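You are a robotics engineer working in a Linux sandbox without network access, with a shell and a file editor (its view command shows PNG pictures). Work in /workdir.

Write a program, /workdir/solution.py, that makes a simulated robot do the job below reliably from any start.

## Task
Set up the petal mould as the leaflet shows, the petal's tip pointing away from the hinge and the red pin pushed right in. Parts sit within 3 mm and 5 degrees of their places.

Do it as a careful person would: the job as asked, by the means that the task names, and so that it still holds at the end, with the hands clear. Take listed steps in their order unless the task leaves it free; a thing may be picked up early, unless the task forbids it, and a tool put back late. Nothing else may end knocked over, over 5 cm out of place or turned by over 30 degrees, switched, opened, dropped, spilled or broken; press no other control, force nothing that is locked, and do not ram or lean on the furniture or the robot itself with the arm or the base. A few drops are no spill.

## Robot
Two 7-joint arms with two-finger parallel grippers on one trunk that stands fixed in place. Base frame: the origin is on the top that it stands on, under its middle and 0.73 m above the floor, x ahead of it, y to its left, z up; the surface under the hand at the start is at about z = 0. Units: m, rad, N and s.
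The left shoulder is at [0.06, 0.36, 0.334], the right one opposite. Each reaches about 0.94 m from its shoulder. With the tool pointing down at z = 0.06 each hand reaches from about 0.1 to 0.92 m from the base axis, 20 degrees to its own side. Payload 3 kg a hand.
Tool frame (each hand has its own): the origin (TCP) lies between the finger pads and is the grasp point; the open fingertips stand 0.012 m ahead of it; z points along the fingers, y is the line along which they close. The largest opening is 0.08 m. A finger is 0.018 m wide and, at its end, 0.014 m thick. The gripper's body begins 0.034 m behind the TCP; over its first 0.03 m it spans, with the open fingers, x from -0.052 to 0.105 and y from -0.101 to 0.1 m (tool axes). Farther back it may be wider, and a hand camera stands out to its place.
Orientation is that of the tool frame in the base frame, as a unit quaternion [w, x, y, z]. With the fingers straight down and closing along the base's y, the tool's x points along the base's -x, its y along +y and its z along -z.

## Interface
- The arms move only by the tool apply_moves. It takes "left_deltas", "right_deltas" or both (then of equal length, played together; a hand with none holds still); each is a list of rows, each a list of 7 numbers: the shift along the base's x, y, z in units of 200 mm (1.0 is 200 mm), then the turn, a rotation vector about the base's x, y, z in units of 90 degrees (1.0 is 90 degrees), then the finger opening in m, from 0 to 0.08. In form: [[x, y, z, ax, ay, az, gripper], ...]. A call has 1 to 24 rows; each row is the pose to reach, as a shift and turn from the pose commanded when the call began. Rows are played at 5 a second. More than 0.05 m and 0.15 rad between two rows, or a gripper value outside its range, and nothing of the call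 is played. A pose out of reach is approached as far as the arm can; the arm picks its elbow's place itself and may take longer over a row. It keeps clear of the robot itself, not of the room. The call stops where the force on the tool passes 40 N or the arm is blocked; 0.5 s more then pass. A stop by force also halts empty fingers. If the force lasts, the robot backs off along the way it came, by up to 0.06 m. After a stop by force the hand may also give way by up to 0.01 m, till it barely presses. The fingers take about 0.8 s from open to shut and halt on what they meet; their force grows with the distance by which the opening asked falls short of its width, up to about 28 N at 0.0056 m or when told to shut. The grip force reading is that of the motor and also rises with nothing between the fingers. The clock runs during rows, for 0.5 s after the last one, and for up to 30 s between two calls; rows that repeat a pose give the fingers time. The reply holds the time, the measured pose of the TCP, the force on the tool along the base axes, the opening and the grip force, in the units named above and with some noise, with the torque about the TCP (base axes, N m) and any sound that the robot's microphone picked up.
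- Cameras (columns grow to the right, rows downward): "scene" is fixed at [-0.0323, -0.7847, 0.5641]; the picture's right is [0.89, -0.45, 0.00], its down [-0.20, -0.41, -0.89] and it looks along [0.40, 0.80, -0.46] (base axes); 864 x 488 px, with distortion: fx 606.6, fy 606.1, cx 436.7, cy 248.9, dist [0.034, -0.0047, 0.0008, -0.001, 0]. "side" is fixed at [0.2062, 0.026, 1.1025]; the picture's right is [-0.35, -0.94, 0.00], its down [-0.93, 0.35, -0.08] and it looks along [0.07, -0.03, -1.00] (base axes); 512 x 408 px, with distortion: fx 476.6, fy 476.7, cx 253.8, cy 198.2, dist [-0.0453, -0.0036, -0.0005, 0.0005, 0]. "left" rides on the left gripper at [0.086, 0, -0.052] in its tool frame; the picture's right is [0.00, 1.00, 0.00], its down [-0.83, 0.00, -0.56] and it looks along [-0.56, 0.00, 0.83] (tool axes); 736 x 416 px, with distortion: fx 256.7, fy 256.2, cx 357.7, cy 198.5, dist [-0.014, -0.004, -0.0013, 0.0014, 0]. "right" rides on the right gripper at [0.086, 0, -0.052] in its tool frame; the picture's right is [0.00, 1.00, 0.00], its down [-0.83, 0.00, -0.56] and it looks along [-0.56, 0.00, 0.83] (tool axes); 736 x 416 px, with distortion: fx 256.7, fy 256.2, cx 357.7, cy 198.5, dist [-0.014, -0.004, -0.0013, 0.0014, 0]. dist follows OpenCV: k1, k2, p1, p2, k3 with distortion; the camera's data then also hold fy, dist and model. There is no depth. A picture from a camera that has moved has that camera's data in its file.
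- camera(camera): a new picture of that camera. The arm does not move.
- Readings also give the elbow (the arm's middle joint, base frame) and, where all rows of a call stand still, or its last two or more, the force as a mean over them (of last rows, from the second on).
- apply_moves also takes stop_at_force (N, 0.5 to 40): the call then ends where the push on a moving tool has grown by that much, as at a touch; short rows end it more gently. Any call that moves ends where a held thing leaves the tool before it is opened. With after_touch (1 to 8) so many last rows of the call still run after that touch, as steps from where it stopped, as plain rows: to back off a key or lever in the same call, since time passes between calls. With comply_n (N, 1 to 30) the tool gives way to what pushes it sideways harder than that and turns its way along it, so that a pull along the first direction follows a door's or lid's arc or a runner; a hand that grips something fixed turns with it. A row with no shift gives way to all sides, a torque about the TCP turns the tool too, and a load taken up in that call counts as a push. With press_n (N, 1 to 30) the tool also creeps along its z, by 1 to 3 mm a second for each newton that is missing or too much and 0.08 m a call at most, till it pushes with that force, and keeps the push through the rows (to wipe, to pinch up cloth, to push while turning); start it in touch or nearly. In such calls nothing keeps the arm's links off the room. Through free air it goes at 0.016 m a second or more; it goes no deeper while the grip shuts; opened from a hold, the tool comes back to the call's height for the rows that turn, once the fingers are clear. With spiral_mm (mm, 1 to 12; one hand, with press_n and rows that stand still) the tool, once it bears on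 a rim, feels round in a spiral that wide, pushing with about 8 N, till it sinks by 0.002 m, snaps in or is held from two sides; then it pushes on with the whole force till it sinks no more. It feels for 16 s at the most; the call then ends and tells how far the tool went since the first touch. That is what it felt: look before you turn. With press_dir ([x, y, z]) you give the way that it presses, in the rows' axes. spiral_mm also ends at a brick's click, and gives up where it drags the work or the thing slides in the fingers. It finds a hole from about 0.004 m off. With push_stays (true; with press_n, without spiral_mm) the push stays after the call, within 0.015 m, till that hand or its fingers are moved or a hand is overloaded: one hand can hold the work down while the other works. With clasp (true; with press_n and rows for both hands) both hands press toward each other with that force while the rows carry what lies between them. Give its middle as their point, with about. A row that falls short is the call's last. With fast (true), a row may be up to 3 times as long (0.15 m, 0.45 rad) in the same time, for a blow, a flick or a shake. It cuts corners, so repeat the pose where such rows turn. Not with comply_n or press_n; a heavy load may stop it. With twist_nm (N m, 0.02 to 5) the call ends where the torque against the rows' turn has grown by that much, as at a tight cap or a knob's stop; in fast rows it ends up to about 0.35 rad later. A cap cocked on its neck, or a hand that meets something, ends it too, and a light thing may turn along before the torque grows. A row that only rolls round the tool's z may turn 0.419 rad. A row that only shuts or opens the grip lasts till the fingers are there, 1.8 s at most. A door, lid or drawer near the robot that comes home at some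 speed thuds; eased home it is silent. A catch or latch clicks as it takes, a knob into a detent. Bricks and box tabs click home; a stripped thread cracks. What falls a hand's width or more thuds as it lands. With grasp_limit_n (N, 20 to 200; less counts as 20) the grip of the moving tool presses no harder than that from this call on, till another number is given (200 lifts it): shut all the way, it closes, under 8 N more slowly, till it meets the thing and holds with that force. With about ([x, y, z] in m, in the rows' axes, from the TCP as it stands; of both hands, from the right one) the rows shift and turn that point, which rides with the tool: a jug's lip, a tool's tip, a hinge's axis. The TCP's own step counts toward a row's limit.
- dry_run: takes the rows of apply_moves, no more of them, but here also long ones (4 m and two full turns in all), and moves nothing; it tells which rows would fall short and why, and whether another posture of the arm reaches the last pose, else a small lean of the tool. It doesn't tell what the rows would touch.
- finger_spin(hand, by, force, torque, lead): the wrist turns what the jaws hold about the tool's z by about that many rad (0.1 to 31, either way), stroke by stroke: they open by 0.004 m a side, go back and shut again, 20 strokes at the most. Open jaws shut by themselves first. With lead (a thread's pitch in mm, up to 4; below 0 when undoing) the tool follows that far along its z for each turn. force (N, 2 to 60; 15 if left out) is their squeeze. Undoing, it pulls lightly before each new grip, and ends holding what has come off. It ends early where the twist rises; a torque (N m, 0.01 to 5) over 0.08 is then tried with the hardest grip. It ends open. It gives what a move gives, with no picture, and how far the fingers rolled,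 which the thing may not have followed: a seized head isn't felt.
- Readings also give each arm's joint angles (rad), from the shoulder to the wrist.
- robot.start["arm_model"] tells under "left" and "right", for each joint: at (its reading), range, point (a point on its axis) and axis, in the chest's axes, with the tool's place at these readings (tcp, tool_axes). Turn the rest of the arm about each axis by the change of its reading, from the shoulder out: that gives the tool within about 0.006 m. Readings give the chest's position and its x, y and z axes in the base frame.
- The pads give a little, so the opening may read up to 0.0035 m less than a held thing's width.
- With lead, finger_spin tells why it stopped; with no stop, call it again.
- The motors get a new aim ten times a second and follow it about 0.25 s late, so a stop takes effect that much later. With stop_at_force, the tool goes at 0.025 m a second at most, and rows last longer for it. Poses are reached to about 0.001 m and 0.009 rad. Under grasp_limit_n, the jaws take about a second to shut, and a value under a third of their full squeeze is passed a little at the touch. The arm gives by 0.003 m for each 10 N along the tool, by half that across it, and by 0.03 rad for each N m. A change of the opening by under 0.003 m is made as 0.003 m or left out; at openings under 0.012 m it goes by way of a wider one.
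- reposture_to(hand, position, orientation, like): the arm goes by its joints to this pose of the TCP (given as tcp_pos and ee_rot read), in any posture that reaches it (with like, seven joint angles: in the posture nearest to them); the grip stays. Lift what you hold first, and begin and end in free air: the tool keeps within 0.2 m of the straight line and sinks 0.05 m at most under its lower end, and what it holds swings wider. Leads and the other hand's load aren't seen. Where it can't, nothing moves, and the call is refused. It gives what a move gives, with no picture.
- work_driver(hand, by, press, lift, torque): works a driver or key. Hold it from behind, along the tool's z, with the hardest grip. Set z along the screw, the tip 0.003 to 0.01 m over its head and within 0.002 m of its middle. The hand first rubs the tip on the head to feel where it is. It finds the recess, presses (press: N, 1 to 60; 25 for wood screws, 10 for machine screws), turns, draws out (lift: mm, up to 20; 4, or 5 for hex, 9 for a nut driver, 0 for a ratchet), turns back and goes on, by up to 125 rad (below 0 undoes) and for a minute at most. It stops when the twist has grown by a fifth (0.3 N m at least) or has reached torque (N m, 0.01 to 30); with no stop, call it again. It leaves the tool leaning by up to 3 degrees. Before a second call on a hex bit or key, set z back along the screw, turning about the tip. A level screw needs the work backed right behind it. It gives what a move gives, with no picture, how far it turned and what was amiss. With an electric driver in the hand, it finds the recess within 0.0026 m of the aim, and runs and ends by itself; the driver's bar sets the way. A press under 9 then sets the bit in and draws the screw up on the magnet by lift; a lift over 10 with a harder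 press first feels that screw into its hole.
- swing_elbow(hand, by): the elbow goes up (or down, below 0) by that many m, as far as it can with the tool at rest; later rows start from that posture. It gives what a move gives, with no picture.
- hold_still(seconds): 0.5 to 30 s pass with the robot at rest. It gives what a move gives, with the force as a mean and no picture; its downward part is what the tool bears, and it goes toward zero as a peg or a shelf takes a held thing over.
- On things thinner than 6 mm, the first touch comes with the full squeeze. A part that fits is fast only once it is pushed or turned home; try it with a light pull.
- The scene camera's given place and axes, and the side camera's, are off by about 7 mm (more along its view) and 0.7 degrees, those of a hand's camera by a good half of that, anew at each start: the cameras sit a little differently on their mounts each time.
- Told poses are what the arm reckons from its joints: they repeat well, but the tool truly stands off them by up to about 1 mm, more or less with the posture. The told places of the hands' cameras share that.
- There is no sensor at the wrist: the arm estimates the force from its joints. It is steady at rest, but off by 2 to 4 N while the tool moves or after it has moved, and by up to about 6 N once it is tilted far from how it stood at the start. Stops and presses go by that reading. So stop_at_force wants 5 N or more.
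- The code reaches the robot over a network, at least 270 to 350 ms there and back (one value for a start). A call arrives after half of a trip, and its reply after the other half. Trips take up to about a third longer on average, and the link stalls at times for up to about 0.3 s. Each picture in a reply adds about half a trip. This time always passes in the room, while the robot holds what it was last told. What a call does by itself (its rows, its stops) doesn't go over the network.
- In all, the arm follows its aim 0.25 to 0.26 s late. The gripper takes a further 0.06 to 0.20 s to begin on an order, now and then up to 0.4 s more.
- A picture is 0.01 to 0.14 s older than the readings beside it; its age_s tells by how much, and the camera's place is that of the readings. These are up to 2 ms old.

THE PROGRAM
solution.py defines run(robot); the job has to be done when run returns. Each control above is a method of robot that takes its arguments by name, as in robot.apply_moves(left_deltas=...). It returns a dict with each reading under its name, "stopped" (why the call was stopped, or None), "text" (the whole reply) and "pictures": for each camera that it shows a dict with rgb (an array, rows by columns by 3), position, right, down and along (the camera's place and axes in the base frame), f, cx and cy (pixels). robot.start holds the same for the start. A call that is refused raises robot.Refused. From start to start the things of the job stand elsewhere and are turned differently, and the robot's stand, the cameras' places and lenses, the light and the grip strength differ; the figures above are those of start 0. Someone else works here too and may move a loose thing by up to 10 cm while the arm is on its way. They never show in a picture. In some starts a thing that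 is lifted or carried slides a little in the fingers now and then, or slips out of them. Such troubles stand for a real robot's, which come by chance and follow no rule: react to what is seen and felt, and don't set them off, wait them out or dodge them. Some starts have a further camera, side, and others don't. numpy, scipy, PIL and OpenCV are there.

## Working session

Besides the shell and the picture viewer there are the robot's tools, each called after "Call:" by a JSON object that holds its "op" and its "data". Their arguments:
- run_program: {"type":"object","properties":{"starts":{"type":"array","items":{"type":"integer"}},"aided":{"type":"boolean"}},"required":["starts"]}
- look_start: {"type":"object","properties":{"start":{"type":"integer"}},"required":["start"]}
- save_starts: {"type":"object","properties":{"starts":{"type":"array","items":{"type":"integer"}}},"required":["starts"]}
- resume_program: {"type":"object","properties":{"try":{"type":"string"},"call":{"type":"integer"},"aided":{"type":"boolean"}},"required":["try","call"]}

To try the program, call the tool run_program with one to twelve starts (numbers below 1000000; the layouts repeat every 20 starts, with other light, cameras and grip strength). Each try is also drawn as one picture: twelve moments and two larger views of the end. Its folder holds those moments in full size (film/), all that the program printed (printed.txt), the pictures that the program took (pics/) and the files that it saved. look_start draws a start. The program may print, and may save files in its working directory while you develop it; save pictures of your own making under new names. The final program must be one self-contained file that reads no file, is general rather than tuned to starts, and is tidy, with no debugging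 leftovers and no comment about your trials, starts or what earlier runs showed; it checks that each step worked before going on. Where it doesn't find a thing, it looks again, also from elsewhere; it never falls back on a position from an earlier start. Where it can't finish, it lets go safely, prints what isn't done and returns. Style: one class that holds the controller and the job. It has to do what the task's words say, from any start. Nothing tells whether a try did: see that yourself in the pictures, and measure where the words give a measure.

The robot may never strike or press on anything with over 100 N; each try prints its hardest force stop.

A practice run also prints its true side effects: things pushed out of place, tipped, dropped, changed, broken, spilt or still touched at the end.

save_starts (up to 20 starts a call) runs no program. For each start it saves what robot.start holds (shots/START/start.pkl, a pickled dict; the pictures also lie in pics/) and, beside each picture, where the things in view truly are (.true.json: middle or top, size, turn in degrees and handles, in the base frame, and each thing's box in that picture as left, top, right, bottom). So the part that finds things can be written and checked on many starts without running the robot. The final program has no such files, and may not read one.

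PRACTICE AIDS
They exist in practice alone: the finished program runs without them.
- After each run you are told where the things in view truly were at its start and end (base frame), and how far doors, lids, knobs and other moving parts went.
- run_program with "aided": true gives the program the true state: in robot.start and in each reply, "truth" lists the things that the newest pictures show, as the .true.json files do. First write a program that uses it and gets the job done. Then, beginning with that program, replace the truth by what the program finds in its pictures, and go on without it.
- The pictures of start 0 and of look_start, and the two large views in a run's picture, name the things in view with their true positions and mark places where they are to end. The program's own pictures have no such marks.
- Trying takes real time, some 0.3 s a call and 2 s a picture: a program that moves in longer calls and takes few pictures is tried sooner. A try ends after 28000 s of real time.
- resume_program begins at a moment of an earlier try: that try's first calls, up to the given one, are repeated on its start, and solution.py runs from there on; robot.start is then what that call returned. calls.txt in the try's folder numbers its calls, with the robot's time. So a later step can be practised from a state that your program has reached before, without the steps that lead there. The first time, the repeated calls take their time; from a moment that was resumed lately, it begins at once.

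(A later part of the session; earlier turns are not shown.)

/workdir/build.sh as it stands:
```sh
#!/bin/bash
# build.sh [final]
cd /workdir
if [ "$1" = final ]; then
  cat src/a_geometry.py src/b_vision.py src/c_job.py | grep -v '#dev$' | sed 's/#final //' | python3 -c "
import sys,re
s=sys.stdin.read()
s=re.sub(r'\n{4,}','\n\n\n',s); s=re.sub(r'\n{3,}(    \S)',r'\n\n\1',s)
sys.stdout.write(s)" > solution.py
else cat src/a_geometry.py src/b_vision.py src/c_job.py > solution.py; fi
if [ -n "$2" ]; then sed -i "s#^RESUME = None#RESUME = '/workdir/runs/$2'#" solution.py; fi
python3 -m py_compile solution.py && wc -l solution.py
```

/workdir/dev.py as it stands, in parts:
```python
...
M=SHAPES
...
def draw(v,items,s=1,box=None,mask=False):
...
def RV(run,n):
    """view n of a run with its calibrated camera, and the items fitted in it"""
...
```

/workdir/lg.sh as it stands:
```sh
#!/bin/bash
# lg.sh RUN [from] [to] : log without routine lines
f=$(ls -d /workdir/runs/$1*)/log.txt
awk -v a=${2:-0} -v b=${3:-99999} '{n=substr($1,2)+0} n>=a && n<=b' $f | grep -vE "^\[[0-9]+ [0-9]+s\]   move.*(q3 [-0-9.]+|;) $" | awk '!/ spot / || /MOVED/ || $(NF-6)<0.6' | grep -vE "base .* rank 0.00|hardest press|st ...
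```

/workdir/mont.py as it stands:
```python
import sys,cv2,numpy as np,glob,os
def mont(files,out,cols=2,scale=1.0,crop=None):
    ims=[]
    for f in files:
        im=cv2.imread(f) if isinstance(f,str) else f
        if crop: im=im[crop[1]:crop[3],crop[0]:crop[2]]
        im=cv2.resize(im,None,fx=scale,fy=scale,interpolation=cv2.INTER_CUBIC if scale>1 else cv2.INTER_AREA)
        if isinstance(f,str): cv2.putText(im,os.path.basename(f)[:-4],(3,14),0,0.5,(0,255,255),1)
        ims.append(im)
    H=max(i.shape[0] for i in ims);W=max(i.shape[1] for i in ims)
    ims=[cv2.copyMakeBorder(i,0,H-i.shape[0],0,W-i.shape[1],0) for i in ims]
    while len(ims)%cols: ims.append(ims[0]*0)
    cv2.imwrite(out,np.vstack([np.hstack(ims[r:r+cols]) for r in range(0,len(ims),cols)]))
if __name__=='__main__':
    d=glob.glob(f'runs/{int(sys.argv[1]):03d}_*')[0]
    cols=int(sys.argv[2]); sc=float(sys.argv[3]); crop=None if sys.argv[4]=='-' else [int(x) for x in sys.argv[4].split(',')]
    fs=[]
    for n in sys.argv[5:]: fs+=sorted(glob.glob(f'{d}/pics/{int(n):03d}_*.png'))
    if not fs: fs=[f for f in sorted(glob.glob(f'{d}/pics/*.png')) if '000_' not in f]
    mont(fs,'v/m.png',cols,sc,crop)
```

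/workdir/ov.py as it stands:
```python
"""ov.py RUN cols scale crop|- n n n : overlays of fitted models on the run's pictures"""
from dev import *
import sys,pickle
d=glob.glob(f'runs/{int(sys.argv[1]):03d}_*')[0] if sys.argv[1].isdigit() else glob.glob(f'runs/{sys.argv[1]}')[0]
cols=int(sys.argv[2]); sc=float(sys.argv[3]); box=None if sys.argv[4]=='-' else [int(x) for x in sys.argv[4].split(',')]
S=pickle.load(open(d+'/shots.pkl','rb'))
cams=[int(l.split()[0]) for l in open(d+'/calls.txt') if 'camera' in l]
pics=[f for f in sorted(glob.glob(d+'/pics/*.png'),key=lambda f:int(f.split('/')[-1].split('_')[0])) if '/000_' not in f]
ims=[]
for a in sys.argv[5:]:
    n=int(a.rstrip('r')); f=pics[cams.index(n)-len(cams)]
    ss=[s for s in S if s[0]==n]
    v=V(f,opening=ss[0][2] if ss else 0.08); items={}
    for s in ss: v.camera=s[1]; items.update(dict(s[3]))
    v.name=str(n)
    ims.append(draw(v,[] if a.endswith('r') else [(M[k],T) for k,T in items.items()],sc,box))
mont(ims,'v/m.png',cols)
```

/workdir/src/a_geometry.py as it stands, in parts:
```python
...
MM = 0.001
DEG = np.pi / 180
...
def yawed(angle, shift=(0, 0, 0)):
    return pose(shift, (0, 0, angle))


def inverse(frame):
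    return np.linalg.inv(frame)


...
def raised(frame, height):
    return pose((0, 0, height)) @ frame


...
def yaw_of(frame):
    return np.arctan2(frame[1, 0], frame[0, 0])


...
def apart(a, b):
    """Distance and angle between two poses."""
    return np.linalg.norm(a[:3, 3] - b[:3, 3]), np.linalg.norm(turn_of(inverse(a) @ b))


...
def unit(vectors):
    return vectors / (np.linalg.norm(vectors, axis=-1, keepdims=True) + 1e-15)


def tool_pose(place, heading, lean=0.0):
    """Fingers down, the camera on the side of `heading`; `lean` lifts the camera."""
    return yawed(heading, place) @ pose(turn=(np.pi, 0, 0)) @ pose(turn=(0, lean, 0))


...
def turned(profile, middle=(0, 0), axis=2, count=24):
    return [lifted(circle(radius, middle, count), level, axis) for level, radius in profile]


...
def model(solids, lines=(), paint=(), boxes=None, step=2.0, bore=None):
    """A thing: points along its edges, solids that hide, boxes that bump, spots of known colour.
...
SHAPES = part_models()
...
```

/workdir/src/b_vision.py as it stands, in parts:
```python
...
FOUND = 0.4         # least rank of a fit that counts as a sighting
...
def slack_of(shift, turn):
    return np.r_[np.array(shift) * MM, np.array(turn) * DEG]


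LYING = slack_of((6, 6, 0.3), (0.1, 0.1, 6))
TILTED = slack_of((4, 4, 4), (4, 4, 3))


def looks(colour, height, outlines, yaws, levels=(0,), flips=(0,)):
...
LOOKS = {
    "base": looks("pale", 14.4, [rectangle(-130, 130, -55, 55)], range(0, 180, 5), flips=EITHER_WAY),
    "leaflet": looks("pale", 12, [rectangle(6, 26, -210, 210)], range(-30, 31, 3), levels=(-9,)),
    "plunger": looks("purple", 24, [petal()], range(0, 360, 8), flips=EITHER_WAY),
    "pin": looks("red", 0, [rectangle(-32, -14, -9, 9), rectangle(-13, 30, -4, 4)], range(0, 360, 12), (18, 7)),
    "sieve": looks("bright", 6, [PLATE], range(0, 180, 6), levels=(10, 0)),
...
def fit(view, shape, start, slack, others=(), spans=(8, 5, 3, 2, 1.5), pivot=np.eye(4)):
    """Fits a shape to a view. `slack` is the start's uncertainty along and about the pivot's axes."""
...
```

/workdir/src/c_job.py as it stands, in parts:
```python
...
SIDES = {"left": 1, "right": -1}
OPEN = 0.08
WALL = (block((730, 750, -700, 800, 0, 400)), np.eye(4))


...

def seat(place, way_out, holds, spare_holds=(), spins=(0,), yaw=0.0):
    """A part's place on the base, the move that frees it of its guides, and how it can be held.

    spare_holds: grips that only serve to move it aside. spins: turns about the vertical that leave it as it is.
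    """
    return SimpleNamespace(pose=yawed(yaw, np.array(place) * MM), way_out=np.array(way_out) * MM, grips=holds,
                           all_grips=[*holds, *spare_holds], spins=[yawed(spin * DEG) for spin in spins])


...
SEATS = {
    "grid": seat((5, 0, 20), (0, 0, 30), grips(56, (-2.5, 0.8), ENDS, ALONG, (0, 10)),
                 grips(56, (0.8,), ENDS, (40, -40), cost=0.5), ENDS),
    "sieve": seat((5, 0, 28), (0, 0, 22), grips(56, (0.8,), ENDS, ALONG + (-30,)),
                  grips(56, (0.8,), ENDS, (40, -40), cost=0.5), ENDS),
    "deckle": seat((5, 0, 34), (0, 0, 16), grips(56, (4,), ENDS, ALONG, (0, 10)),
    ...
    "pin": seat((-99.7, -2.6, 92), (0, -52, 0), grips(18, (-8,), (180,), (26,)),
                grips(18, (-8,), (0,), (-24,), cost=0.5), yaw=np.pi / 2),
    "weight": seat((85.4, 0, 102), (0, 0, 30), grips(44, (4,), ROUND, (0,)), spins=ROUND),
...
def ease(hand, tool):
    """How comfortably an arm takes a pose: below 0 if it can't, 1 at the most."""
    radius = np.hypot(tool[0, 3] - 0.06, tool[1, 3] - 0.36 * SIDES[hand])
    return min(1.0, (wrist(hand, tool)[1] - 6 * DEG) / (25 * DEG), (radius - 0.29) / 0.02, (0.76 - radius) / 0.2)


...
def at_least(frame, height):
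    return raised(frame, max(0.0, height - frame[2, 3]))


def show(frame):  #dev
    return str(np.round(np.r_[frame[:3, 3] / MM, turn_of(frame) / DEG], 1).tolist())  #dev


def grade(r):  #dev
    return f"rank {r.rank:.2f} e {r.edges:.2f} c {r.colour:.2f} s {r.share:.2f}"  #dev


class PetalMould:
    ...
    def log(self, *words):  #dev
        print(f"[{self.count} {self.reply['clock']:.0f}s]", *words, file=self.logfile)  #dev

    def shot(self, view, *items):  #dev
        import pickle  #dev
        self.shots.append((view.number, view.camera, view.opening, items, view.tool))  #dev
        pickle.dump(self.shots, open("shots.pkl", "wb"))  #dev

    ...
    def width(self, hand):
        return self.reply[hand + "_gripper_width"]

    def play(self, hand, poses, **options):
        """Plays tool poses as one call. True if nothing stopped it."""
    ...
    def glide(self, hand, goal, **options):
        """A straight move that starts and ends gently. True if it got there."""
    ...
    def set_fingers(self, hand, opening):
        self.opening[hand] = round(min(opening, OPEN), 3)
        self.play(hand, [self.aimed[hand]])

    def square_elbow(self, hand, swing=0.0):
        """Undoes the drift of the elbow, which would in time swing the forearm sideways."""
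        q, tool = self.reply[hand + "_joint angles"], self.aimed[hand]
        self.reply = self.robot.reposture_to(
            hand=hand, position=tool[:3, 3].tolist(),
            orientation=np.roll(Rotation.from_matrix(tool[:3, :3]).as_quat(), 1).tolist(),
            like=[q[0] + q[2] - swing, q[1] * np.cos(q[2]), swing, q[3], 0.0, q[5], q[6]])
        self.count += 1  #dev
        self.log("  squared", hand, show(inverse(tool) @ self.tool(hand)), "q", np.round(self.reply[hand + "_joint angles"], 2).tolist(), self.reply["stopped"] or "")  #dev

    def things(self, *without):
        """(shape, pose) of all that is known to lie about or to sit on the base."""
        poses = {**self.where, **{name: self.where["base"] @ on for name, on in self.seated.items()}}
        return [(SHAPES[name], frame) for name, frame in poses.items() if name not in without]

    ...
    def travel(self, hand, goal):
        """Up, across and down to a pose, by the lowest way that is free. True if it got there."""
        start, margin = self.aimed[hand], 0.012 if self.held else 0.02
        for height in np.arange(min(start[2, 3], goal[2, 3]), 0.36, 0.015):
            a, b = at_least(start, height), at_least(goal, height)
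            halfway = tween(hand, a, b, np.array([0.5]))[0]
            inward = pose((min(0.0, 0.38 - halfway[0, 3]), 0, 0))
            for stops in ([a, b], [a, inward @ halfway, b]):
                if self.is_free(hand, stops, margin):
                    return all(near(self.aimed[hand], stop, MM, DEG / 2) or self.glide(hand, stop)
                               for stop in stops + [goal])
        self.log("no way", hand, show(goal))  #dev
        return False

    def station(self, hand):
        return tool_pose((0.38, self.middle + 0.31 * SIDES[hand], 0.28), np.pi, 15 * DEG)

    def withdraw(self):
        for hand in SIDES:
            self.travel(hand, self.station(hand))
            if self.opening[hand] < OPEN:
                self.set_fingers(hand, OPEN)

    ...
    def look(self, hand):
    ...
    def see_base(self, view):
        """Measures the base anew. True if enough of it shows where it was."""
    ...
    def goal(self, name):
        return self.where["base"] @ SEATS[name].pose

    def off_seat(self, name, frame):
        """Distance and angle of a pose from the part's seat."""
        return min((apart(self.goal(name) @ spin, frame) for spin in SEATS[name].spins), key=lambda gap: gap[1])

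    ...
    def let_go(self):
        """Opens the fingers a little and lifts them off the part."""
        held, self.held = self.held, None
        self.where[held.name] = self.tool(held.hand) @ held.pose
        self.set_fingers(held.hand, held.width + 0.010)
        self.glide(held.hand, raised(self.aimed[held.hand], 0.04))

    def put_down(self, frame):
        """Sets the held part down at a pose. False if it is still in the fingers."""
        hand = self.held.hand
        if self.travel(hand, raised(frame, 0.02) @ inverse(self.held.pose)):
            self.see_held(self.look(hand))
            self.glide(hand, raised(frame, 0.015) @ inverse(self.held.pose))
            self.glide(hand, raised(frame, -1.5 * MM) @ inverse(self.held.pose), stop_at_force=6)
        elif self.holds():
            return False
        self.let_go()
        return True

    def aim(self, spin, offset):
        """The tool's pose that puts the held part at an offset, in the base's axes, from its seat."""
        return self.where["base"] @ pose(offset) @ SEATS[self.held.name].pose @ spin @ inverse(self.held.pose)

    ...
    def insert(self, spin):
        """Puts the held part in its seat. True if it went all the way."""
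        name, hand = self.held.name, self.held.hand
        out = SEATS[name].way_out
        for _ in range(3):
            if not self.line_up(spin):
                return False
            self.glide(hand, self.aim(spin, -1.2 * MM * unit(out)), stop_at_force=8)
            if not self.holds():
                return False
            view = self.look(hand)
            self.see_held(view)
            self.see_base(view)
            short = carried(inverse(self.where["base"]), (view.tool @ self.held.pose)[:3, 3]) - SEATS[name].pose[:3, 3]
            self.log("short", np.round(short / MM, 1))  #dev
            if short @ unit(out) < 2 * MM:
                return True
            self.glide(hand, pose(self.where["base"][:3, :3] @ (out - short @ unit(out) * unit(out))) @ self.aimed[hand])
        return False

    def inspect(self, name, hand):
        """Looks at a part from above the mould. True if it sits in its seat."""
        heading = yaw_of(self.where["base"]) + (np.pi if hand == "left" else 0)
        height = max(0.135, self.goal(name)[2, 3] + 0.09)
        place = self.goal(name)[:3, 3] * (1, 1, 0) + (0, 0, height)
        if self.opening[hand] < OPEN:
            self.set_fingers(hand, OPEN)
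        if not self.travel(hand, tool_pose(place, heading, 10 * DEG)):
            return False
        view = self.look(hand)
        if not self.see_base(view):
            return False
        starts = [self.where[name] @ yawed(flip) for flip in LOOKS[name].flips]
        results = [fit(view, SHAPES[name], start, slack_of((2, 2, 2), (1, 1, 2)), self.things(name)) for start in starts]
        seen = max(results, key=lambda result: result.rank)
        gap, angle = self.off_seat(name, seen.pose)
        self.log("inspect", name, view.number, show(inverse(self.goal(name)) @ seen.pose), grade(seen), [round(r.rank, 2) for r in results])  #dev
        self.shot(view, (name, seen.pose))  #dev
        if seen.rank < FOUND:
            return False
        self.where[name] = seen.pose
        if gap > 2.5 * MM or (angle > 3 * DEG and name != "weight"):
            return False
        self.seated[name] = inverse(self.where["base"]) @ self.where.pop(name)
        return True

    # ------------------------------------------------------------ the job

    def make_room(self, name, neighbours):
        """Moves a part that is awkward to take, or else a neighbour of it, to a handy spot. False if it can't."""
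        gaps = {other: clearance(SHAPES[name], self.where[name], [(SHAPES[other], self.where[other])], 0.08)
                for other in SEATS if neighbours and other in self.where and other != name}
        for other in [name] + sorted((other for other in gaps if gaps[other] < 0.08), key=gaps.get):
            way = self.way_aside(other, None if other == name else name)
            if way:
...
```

View /workdir/v/m.png

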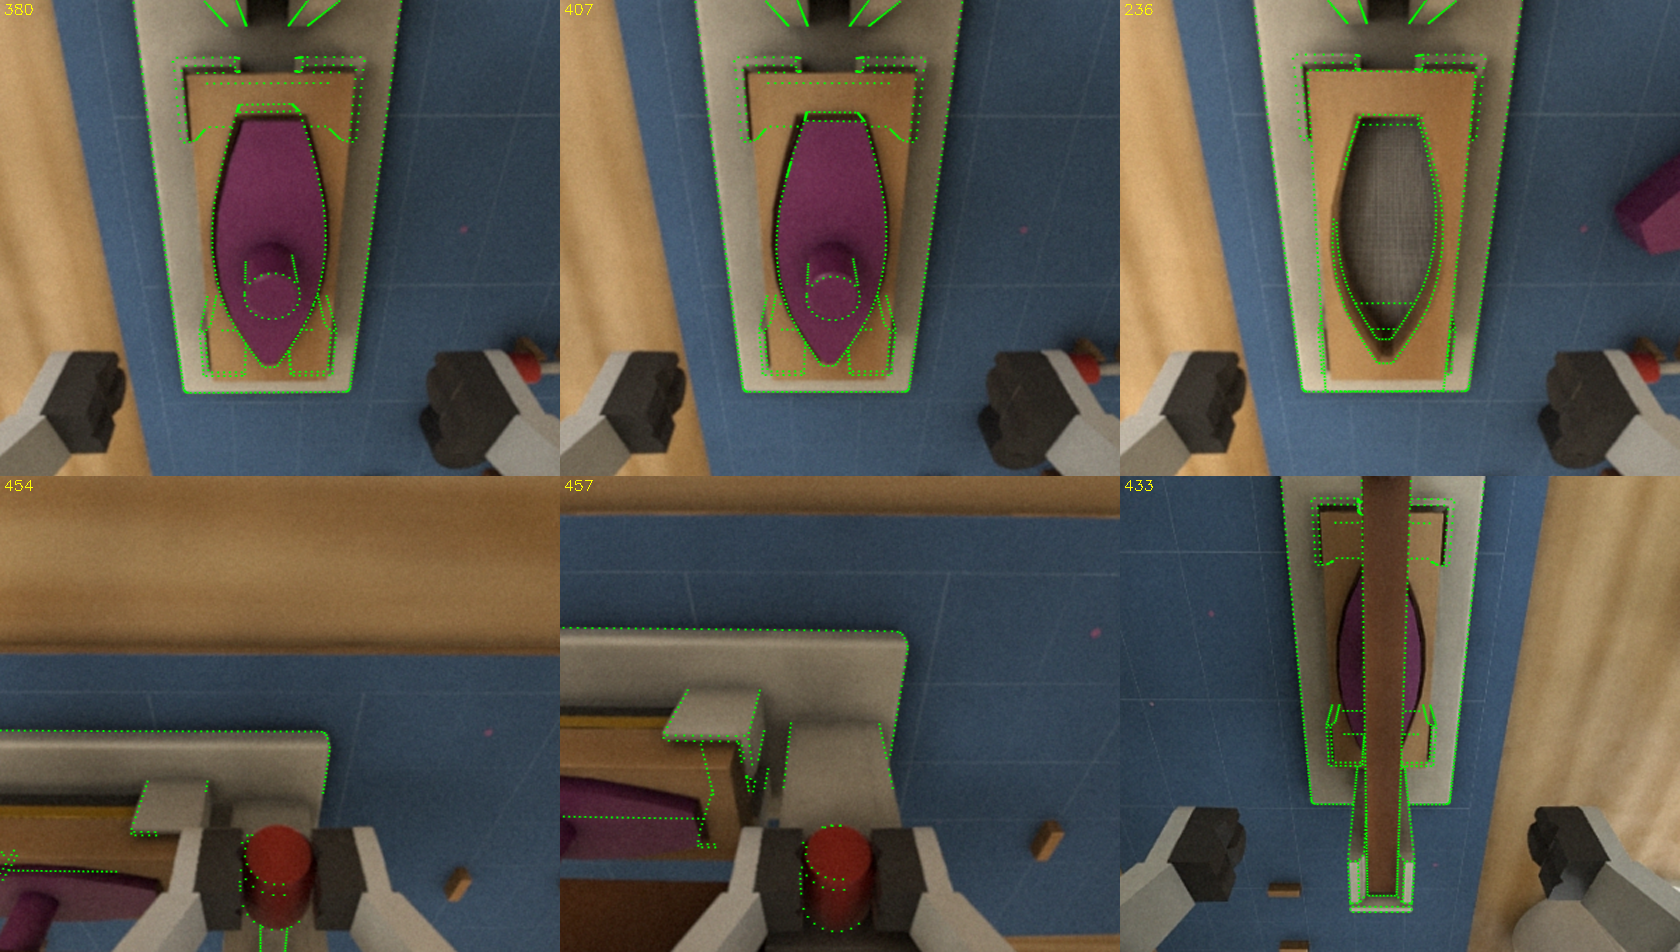

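```bash
cd /workdir
python3 - <<'E'
s=open('src/c_job.py').read()
old=s[s.index('    def square_elbow'):s.index('    def things(self')]
new='''    def swivel(self, hand):
        return self.reply[hand + "_joint angles"][2]

    def square_elbow(self, hand):
        """Undoes the drift of the elbow, which would in time swing the forearm into the room."""
        q, tool = self.reply[hand + "_joint angles"], self.aimed[hand]
        try:
            self.reply = self.robot.reposture_to(
                hand=hand, position=tool[:3, 3].tolist(),
                orientation=np.roll(Rotation.from_matrix(tool[:3, :3]).as_quat(), 1).tolist(),
                like=[q[0] + q[2] - SWIVEL, q[1] * np.cos(q[2]), SWIVEL, q[3], 0.0, q[5], q[6]])
        except self.robot.Refused:
            self.log("reposture refused")  #dev
            return
        self.aimed[hand] = self.tool(hand)
        self.count += 1  #dev
        self.log("  squared", hand, show(inverse(tool) @ self.tool(hand)), "q3", q[2], "->", self.swivel(hand), self.reply["stopped"] or "")  #dev

'''
s=s.replace(old,new)
s=s.replace('''OPEN = 0.08
''','''OPEN = 0.08
SWIVEL = -0.3       # third joint at the stations; work at the mould drifts it upwards
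''')
s=s.replace('''        start, margin = self.aimed[hand], 0.012 if self.held else 0.02
''','''        if abs(self.swivel(hand)) > 1.2 and apart(self.aimed[hand], goal)[0] > 0.15:
            self.glide(hand, at_least(self.aimed[hand], 0.24))
            self.square_elbow(hand)
        start, margin = self.aimed[hand], 0.012 if self.held else 0.02
''')
s=s.replace('''            self.travel(hand, self.station(hand))
            if self.opening[hand] < OPEN:
''','''            if self.travel(hand, self.station(hand)) and abs(self.swivel(hand) - SWIVEL) > 0.25:
                self.square_elbow(hand)
            if self.opening[hand] < OPEN:
''')
s=s.replace('''def seat(place, way_out, holds, spare_holds=(), spins=(0,), yaw=0.0):''','''def seat(place, way_out, holds, spare_holds=(), spins=(0,), yaw=0.0, tight=0.0):''')
s=s.replace('''that leave it as it is.
    """''','''that leave it as it is.
    tight: the last stretch of its way in, which takes a firm push.
    """''')
s=s.replace('''spins=[yawed(spin * DEG) for spin in spins])''','''spins=[yawed(spin * DEG) for spin in spins], tight=tight * MM)''')
s=s.replace("cost=0.5), yaw=np.pi / 2),","cost=0.5), yaw=np.pi / 2, tight=7.2),")
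s=s.replace('''            self.glide(hand, self.aim(spin, -1.2 * MM * unit(out)), stop_at_force=8)''','''            self.glide(hand, self.aim(spin, (SEATS[name].tight - 1.2 * MM) * unit(out)), stop_at_force=8)''')
s=s.replace("if short @ unit(out) < 2 * MM:","if short @ unit(out) < SEATS[name].tight + 2 * MM:")
old=s[s.index('    def inspect('):s.index('    # ------------------------------------------------------------ the job')]
new='''    def press_pin(self):
        """Pinches the pin home between its head and the far cheek, so that the loose base takes no push."""
        pinches = {(hand, heading): tool_pose(np.array([-86.4, -10, 92]) * MM, heading * DEG)
                   for hand, heading in product(SIDES, (-5, 175))}
        hand, heading = max(pinches, key=lambda key: min(ease(key[0], self.where["base"] @ pinches[key]), 0.3) - key[1] / 3600)
        pinch = pinches[hand, heading]
        self.withdraw()
        if not self.travel(hand, self.where["base"] @ raised(pinch, 0.06)) or not self.see_base(self.look(hand)):
            return hand
        self.glide(hand, self.where["base"] @ raised(pinch, 0.035))
        if self.glide(hand, self.where["base"] @ pinch, stop_at_force=8):
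            self.see_base(self.look(hand))  #dev
            self.set_fingers(hand, 0.0)
            self.play(hand, [self.aimed[hand]] * 3)
            self.log("pinched", self.width(hand), self.reply[hand + "_grip_force"])  #dev
            self.see_base(self.look(hand))  #dev
            self.set_fingers(hand, OPEN)
        self.glide(hand, raised(self.aimed[hand], 0.04))
        return hand

    def inspect(self, name, hand):
        """Looks at a part from above the mould. True if it sits in its seat."""
        heading = yaw_of(self.where["base"]) + (np.pi if hand == "left" else 0)
        height = max(0.135, self.goal(name)[2, 3] + 0.07)
        place = self.goal(name)[:3, 3] * (1, 1, 0) + (0, 0, height)
        if self.opening[hand] < OPEN:
            self.set_fingers(hand, OPEN)
        if not self.travel(hand, tool_pose(place, heading, 10 * DEG)):
            return False
        view = self.look(hand)
        if not self.see_base(view):
            return False
        shape, others = SHAPES[name], self.things(name)
        home = fit(view, shape, self.goal(name), SEATED, others, spans=(3, 2, 1.5))
        starts = [self.where[name] @ yawed(flip) for flip in LOOKS[name].flips]
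        rivals = [fit(view, shape, start, slack_of((2, 2, 2), (1, 1, 2)), others) for start in starts]
        seen = max([home] + rivals, key=lambda result: result.rank + 0.03 * (result is home))
        gap, angle = self.off_seat(name, seen.pose)
        self.log("inspect", name, view.number, show(inverse(self.goal(name)) @ seen.pose), grade(seen), [round(r.rank, 2) for r in [home] + rivals])  #dev
        self.shot(view, (name, seen.pose))  #dev
        if seen.rank < FOUND:
            return False
        self.where[name] = seen.pose
        if gap > 2.5 * MM or (angle > 3 * DEG and name != "weight"):
            return False
        self.seated[name] = inverse(self.where["base"]) @ self.where.pop(name)
        return True

'''
s=s.replace(old,new)
s=s.replace('''                    self.let_go()
                    self.inspect(name, way.hand)
''','''                    self.let_go()
                    self.inspect(name, self.press_pin() if SEATS[name].tight else way.hand)
''')
open('src/c_job.py','w').write(s)
s=open('src/b_vision.py').read()
s=s.replace('''TILTED = slack_of((4, 4, 4), (4, 4, 3))
''','''TILTED = slack_of((4, 4, 4), (4, 4, 3))
SEATED = slack_of((0.7, 0.7, 0.1), (0.05, 0.05, 0.7))
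''')
open('src/b_vision.py','w').write(s)
E
./build.sh dev 007_start11/state71.pkl
```

```text
1259 solution.py
```

Call:
{"op": "resume_program", "data": {"try": "007_start11", "call": 71}}

```text
start 11: the program ran to its end; ended at 615 s after 189 calls; force stops 0; side effects: none; picture: runs/012_start11/film.png
truly, at the start (base frame, m): drain grid middle [0.365, 0.32, 0.023], turned -90.0 degrees; wire sieve plate middle [0.365, -0.26, 0.022], turned -90.0 degrees; petal deckle middle [0.49, 0.38, 0.019], turned 39.0 degrees; petal plunger middle [0.45, 0.052, 0.033], turned 33.0 degrees; press lever middle [0.463, -0.307, 0.03], turned 91.0 degrees; hinge pin middle [0.452, -0.07, 0.027], turned -90.0 degrees; iron weight middle [0.41, -0.137, 0.022], turned 121.0 degrees; petal mould leaflet middle [0.63, 0.005, 0.133], turned -90.0 degrees; mould base middle [0.275, 0.035, 0.063], turned -90.0 degrees; blue craft board middle [0.35, 0.03, 0.014], turned -90.0 degrees
truly, at the end (base frame, m): drain grid middle [0.275, 0.031, 0.033], turned -90.0 degrees; wire sieve plate middle [0.275, 0.03, 0.04], turned -90.0 degrees; petal deckle middle [0.276, 0.031, 0.053], turned -90.0 degrees; petal plunger middle [0.275, 0.03, 0.067], turned -91.0 degrees; press lever middle [0.275, 0.042, 0.112], turned -90.0 degrees; hinge pin middle [0.27, 0.134, 0.102], turned 90.0 degrees; iron weight middle [0.275, -0.051, 0.123], turned 26.0 degrees; mould base middle [0.275, 0.035, 0.063], turned -90.0 degrees; blue craft board middle [0.35, 0.03, 0.014], turned -90.0 degrees; petal mould leaflet middle [0.63, 0.005, 0.133], turned -90.0 degrees
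```

```bash
cd /workdir && ./lg.sh 012 | grep -vE "^[0-9]+ (base|held|off|state)" | head -70
```

```text
72 squared left [0.3,0.1,0.3,0,-0.1,0] q3 0.052 -> -0.182 
74 spot pin 74 [452.3,-68.6,27,0,0,1.1] r 0.68 e 0.68 c 1.00 s 0.98 MOVED
74 way deckle left [26,0,17.5,0,-170,0] 0.07200000000000001 3.52
76 RIG differs [-0.7,0.7,0.7,0,0,0]
80 RIG differs [-0.6,0.7,0.8,0,0,0]
80 check [0.9,0.1,-0.3,-0.3,0,0] r 0.57 e 0.87 c 0.70 s 0.76
83 move left 4 [511.7,398.3,46.4,57,-160.6,5.3] err [0.4,-0.1,0.3,0,0.2,-0.2] F [0,0,-1.2] w 0.0304 STOP row 4  held thing left the tool; the commanded pose is now the me
88 RIG differs [0,0,0.5,-0.1,0,0]
89 way deckle left [26,0,17.5,0,-170,0] 0.07200000000000001 3.52
91 RIG differs [-0.5,0.5,0.6,0,-0.1,0]
95 RIG differs [-0.5,0.3,0.5,0,0,0]
95 check [0.8,0.4,-0.3,-0.2,-0.1,0] r 0.51 e 0.84 c 0.65 s 0.75
99 RIG differs [-0.8,-1.5,-0.5,0,0.1,0.1]
101 RIG differs [-0.4,-1.7,-0.4,0,0,0]
103 move left 4 [274.2,2.9,60.1,-121.9,-121.9,-10.9] err [-0.2,0.3,0.6,0,0.1,0.1] F [1,0.1,0.7] w 0.0556 STOP row 4  force on the tool changed by as much as was asked; th
104 RIG differs [-0.8,-1.3,-0.4,0,0.1,0.1]
104 short [ 0.2 -0.6 -0.4]
109 RIG differs [-0.8,-1.4,-0.1,0,0.1,0.1]
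109 inspect deckle 109 [-0.3,-0.5,-0.2,0,0,0] r 0.76 e 0.77 c 1.00 s 0.95 [(0.76),(0.74),(0.69)]
111 squared left [-0.2,0.2,0.5,0,0.1,0] q3 -0.04 -> -0.23 
112 RIG differs [-0.1,0.1,0.4,-0.1,-0.1,0]
113 way plunger left [0,0,41,68.9,166.3,0] 0.034 4.0
115 RIG differs [0.2,-0.5,0.4,-0.1,0,0]
119 RIG differs [-0.1,-0.5,0.2,0,0,0]
119 check [0.5,-1,-0.7,-0.9,-0.5,0.7] r 0.65 e 0.72 c 0.99 s 0.71
124 RIG differs [-1.7,-1.7,-0.6,0.1,0.1,0]
126 RIG differs [-1.4,-1.3,-0.6,0.2,0.1,0.1]
129 RIG differs [-2,-1.5,-0.5,0.1,0.2,0]
129 short [ 0.1 -0.4 -0.5]
134 RIG differs [-0.8,-1.7,-0.5,0,0.2,0.1]
134 inspect plunger 134 [-0.3,0.5,0,0,0,-0.6] r 0.74 e 0.76 c 1.00 s 0.88 [(0.74),(0.73),(0.42)]
136 squared left [0.2,-0.2,0.4,0.2,-0.1,0.1] q3 0.082 -> -0.185 
138 way lever right [26,0,15,180,0,0] 0.032 3.5
140 RIG differs [-1.3,-0.3,-0.1,0.1,0.2,-0.1]
144 RIG differs [-1.1,-0.4,-0.3,0.1,0,-0.1]
144 check [-0.2,0,-0.4,-0.3,-0.2,0] r 0.51 e 0.81 c 0.69 s 0.69
149 RIG differs [-0.5,0.7,0.2,0.2,-0.1,-0.1]
151 RIG differs [-0.3,0.7,0.7,0.3,0,-0.2]
154 RIG differs [-0.4,0.8,0.2,0.2,0,-0.1]
154 short [ 0.3 -0.1 -0.5]
159 RIG differs [-0.1,1,0.3,0.2,-0.1,-0.1]
159 inspect lever 159 [0.1,-0.1,-0.1,0,0,0] r 0.81 e 0.83 c 1.00 s 0.90 [(0.81),(0.81),(0.71)]
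161 squared right [0.4,-0.2,0,-0.1,-0.1,0.2] q3 0.065 -> -0.23 
162 RIG differs [-0.3,-0.1,0.4,0,0.1,0]
163 RIG differs [-0.1,-0.1,-0.3,0.1,0,-0.2]
163 way pin right [-26,0,4,0,180,0] 0.034 2.8
165 RIG differs [0.3,-0.2,-0.5,0.1,-0.1,-0.1]
169 RIG differs [0.2,-0.3,-0.3,0,0,0]
169 check [-1.1,0,1,0,-0.3,-0.2] r 0.70 e 0.78 c 0.92 s 0.87
173 move right 6 [424.6,-69.1,142.3,-0.4,179.8,0.2] err [0.3,0.2,0.4,0.1,0.1,0.3] F [0.2,-0.1,-1.4] w 0.0 STOP row 6  held thing left the tool; the commanded pose is now 
173 TEXT heard: thud
178 RIG differs [-0.3,-0.1,0.4,0,0.1,0]
179 RIG differs [-0.1,-0.1,-0.3,0.1,-0.1,-0.2]
179 spot pin 179 [445.8,-69.3,27,0,0,-1.8] r 0.74 e 0.74 c 1.00 s 0.98 MOVED
179 way pin right [-26,0,4,0,180,0] 0.034 2.8
181 RIG differs [-0.1,-0.6,-0.2,0,0,-0.1]
185 RIG differs [-0.3,0.1,-0.1,0.1,-0.1,-0.2]
185 check [-0.8,-0.1,0.8,0,0,0.1] r 0.73 e 0.78 c 0.97 s 0.87
194 RIG differs [-0.2,0.1,-0.3,0.2,0,-0.2]
197 RIG differs [0.1,0.2,-0.2,0.1,-0.1,-0.2]
197 short [ 0.8 -5.5  0.2]
204 RIG differs [-0.3,0.8,0.2,0.2,-0.1,-0.1]
207 RIG differs [0,1,0.1,0.2,0,-0.2]
209 pinched 0.0536 26.5
210 RIG differs [-0.3,0.9,0.2,0.2,0,-0.2]
215 RIG differs [0,0.8,0.1,0.2,0,-0.1]
215 inspect pin 215 [-2.2,-0.1,-0.9,0.1,-0.1,0.4] r 0.76 e 0.86 c 1.00 s 0.60 [(0.52),(0.76)]
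217 RIG differs [-0.2,-0.2,0.5,0,0.1,0]
218 RIG differs [-0.1,-0.1,-0.3,0.1,-0.1,-0.2]
218 way weight right [0,0,16,180,0,0] 0.06 4.0
```

```bash
cd /workdir && sed -i '/rig = inverse(view.tool) @ view.told  #dev/d; /RIG differs/d; /^RIG = {}/d' src/c_job.py; ./lg.sh 012 195 | grep -vE "RIG|state" | head -30; grep -E "^\[(19[0-9]|20[0-9]|21[0-2]) " runs/012_start11/log.txt | grep move | sed -E 's/ q .*;//; s/, /,/g' | cut -c1-150; python3 ov.py 12 3 3 270,170,470,370 207r 210r 215r
```

```text
197 held slid [-0.4,0.2,0.1,0,-2.7,0.1] r 0.28 e 0.36 c 0.92 s 0.49 0
197 base [275.2,35.6,9.3,0,0,-90] r 0.61 e 0.79 c 1.00 s 0.36
197 short [ 0.8 -5.5  0.2]
204 base [274.5,35.4,9.2,0,0,-89.9] r 0.69 e 0.86 c 1.00 s 0.42
207 base [274.3,35.6,9,0,0,-90] r 0.58 e 0.83 c 1.00 s 0.23
209 pinched 0.0536 26.5
210 base [274.4,35.1,9.1,0,0,-90] r 0.59 e 0.86 c 1.00 s 0.21
215 base [274.5,35.2,9.1,0,0,-90] r 0.68 e 0.83 c 1.00 s 0.44
215 inspect pin 215 [-2.2,-0.1,-0.9,0.1,-0.1,0.4] r 0.76 e 0.86 c 1.00 s 0.60 [(0.52),(0.76)]
218 way weight right [0,0,16,180,0,0] 0.06 4.0
225 check [-0.8,-0.1,0.1,-0.2,0.5,-0.1] r 0.79 e 0.79 c 1.00 s 1.00
228 move right 17 [397.6,-118.9,74.3,-177.5,29.3,0.2] err [46.6,-68.8,-112.8,0.4,0.2,71.2] F [0.6,-0.6,0.7] w 0.0156 STOP row 4  held thing left the tool; the commanded p
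236 spot weight 236 [407.3,-132.8,9,0,0,0.7] r 0.94 e 0.94 c 1.00 s 1.00 MOVED
236 way weight right [0,0,16,180,0,0] 0.06 4.0
243 check [-0.5,-0.1,0.1,-0.1,0.5,-0.1] r 0.75 e 0.75 c 1.00 s 1.00
247 held slid [-0.4,0,0.6,0,0,0] r 0.62 e 0.71 c 1.00 s 0.60 0
247 base [274.6,35.4,9,0,0,-90] r 0.64 e 0.93 c 0.94 s 0.29
249 held slid [0.2,-0.2,-0.2,0,0,0] r 0.69 e 0.79 c 1.00 s 0.61 0
249 base [274.8,35.6,9.3,0,0,-90] r 0.73 e 0.92 c 1.00 s 0.39
249 off [0.7,-0.5,8.5,-0.1,0,0.1]
252 held slid [0.1,0.4,-0.5,-0.1,1,0] r 0.66 e 0.74 c 1.00 s 0.61 0
252 base [274.5,35.6,9.3,0,0,-90] r 0.66 e 0.88 c 1.00 s 0.32
252 short [ 0.6 -0.  -0.5]
257 base [274.6,35.1,9.3,0,0,-90] r 0.77 e 0.91 c 0.99 s 0.54
257 inspect weight 257 [0.2,-0.2,-1.7,-0.2,-0.4,0.3] r 0.81 e 0.81 c 1.00 s 1.00 [(0.67),(0.81)]
[190 468s]   move right 4 [195.7,136.6,134.8,0.5,-179.9,-0.2] err [-0.2,0.3,0.5,0.1,-0.1,0.4] F [-0.4,0.2,1.6] w 0.0168 
[192 471s]   move right 4 [187.3,135.1,133.6,0.4,-179.5,-0.0] err [-0.3,0.2,-0.2,-0.1,0.0,-0.2] F [2.0,-1.7,1.5] w 0.0168 
[193 473s]   move right 4 [187.2,135.2,104.0,0.4,-179.5,-0.0] err [-0.4,0.3,0.2,-0.1,0.0,-0.2] F [0.3,-0.2,1.4] w 0.0168 
[195 476s]   move right 4 [195.9,134.2,103.6,0.4,-179.5,-0.0] err [-0.7,0.3,0.1,-0.1,-0.0,-0.1] F [-0.9,-0.2,-0.3] w 0.0168 
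[196 478s]   move right 5 [242.1,134.3,104.1,0.5,-179.5,-0.2] err [-0.5,0.5,0.6,0.0,-0.0,0.0] F [-1.7,0.4,5.6] w 0.0168 
[198 481s]   move right 1 [242.6,133.6,103.5,0.5,-179.7,-0.0] err [-0.0,-0.2,0.0,-0.1,-0.1,0.0] F [-0.2,-1.8,1.4] w 0.0276 
[199 483s]   move right 5 [242.2,133.6,143.3,0.5,-179.7,-0.2] err [-0.4,-0.2,-0.2,0.0,-0.1,0.0] F [0.0,0.4,-0.5] w 0.0276 
[200 484s]   move right 4 [242.7,133.5,158.5,0.5,-179.7,-0.2] err [0.1,-0.3,0.0,0.0,-0.1,0.0] F [-0.5,-0.6,0.8] w 0.0276 
[201 489s]   move right 18 [379.6,-275.4,279.6,0.2,-164.8,-0.0] err [-0.4,0.0,-0.4,0.0,0.2,0.1] F [0.2,-0.4,1.8] w 0.0276 
[202 490s]   move right 1 [379.7,-275.2,279.6,0.2,-164.9,-0.0] err [-0.3,0.2,-0.4,0.0,0.1,0.1] F [0.3,-0.4,1.8] w 0.08 
[203 495s]   move right 17 [264.7,122.3,161.4,121.4,-132.7,0.2] err [-0.5,0.3,0.1,-0.2,0.0,-0.1] F [-1.1,1.1,1.2] w 0.08 
[205 497s]   move right 4 [264.6,121.9,136.0,121.3,-132.8,0.2] err [0.3,0.1,-0.2,-0.2,0.0,-0.3] F [-0.8,0.4,1.3] w 0.08 
[206 500s]   move right 5 [264.6,121.6,101.0,121.3,-132.8,0.2] err [0.2,-0.2,-0.2,-0.2,0.0,-0.3] F [0.8,-0.7,2.0] w 0.08 
[208 506s]   move right 1 [264.8,121.4,101.0,122.0,-132.2,0.2] err [0.4,-0.4,-0.2,-0.2,0.0,0.3] F [1.8,-1.4,1.3] w 0.0536 
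[209 508s]   move right 3 [264.8,121.4,101.0,122.0,-132.2,0.2] err [0.4,-0.4,-0.2,-0.2,0.0,0.3] F [1.8,-1.3,1.2] w 0.0536 
[211 510s]   move right 1 [264.8,121.4,101.0,121.4,-132.7,0.2] err [0.4,-0.4,-0.2,-0.2,0.0,-0.2] F [1.1,-1.3,1.3] w 0.0796 
[212 512s]   move right 5 [264.5,121.9,141.2,121.4,-132.7,0.2] err [0.1,0.1,0.0,-0.2,0.0,-0.2] F [0.1,-0.8,-0.4] w 0.0796 
```

View /workdir/v/m.png

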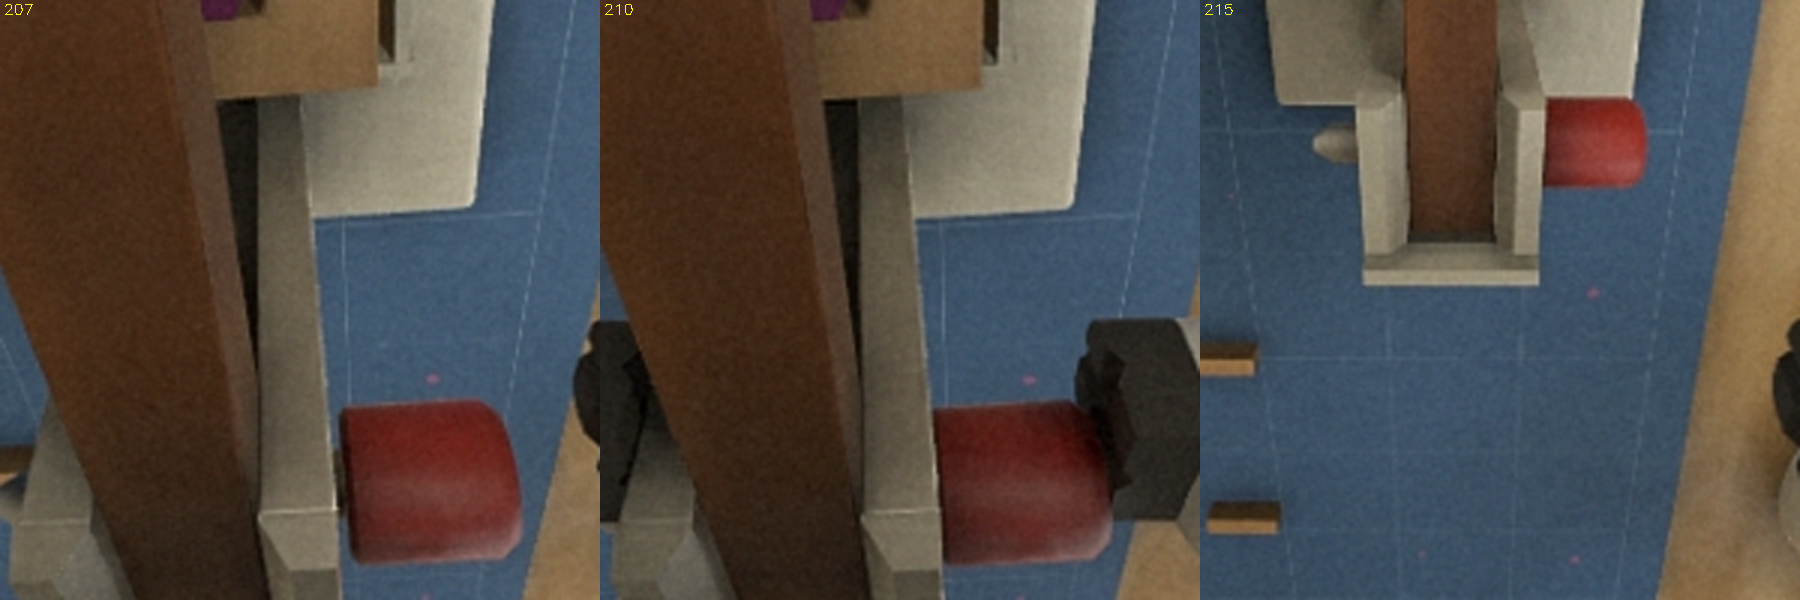

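```bash
cd /workdir && cat > t.py <<'E'
from dev import *
vs=[RV(12,n) for n in (165,169,181,185,215)]
def mk(a,c,b,r,t0,t1,rt,rs=3.9):
    return model([turned([(a, r-c), (a+c, r), (b, r)], axis=0), turned([(-20, rs), (t0, rs), (t1, rt)], axis=0, count=16)], [],[])
def score(p):
    sh=mk(*p); out=[]
    for v,it in vs:
        oth=[(M['base'],it['base']),(M['lever'],it['base']@SEATS['lever'].pose)] if 'base' in it else []
        out.append(fit(v,sh,it['pin'],slack_of((3,1,1),(1,1,2)),oth,spans=(4,3,2,1.5)))
    return out
p=[-32,1.5,-14,9,28,32,1.3,3.9]
for rnd in range(2):
  for k,steps in ((2,(-1,1,2,3)),(1,(-.5,.5)),(3,(-.3,.3)),(4,(-2,-1,1)),(5,(-1,1)),(6,(-.6,.6)),(7,(-.2,.2))):
    best=max([p]+[p[:k]+[p[k]+d]+p[k+1:] for d in steps],key=lambda q:np.mean([r.edges for r in score(q)])); p=best
  rs=score(p); print(p,[round(r.edges,2) for r in rs])
for r in rs: print(show(r.pose))
print(show(inverse(vs[-1][1]['base'])@rs[-1].pose))
mont([draw(v,[(mk(*p),r.pose)],3,(270,170,470,390)) for (v,_),r in list(zip(vs,rs))[2:]],'v/m.png',3)
E
python3 t.py
```

```text
[-32, 1.5, -13, 9, 28, 32, 1.3, 3.9] [np.float64(0.79), np.float64(0.81), np.float64(0.87), np.float64(0.83), np.float64(0.93)]
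[-32, 1.5, -13, 9, 28, 32, 1.3, 3.9] [np.float64(0.79), np.float64(0.81), np.float64(0.87), np.float64(0.83), np.float64(0.93)]
[451.3  -69.34  27.46   0.06   0.05]
[450.41 -69.33  27.81  -0.12   0.31]
[444.69 -68.88  27.14  -0.87   0.11]
[443.87 -69.02  27.87  -0.81   0.08]
[269.86 135.01  99.75   0.43   0.1 ]
[-99.77  -4.61  90.64  90.42   0.1 ]
```

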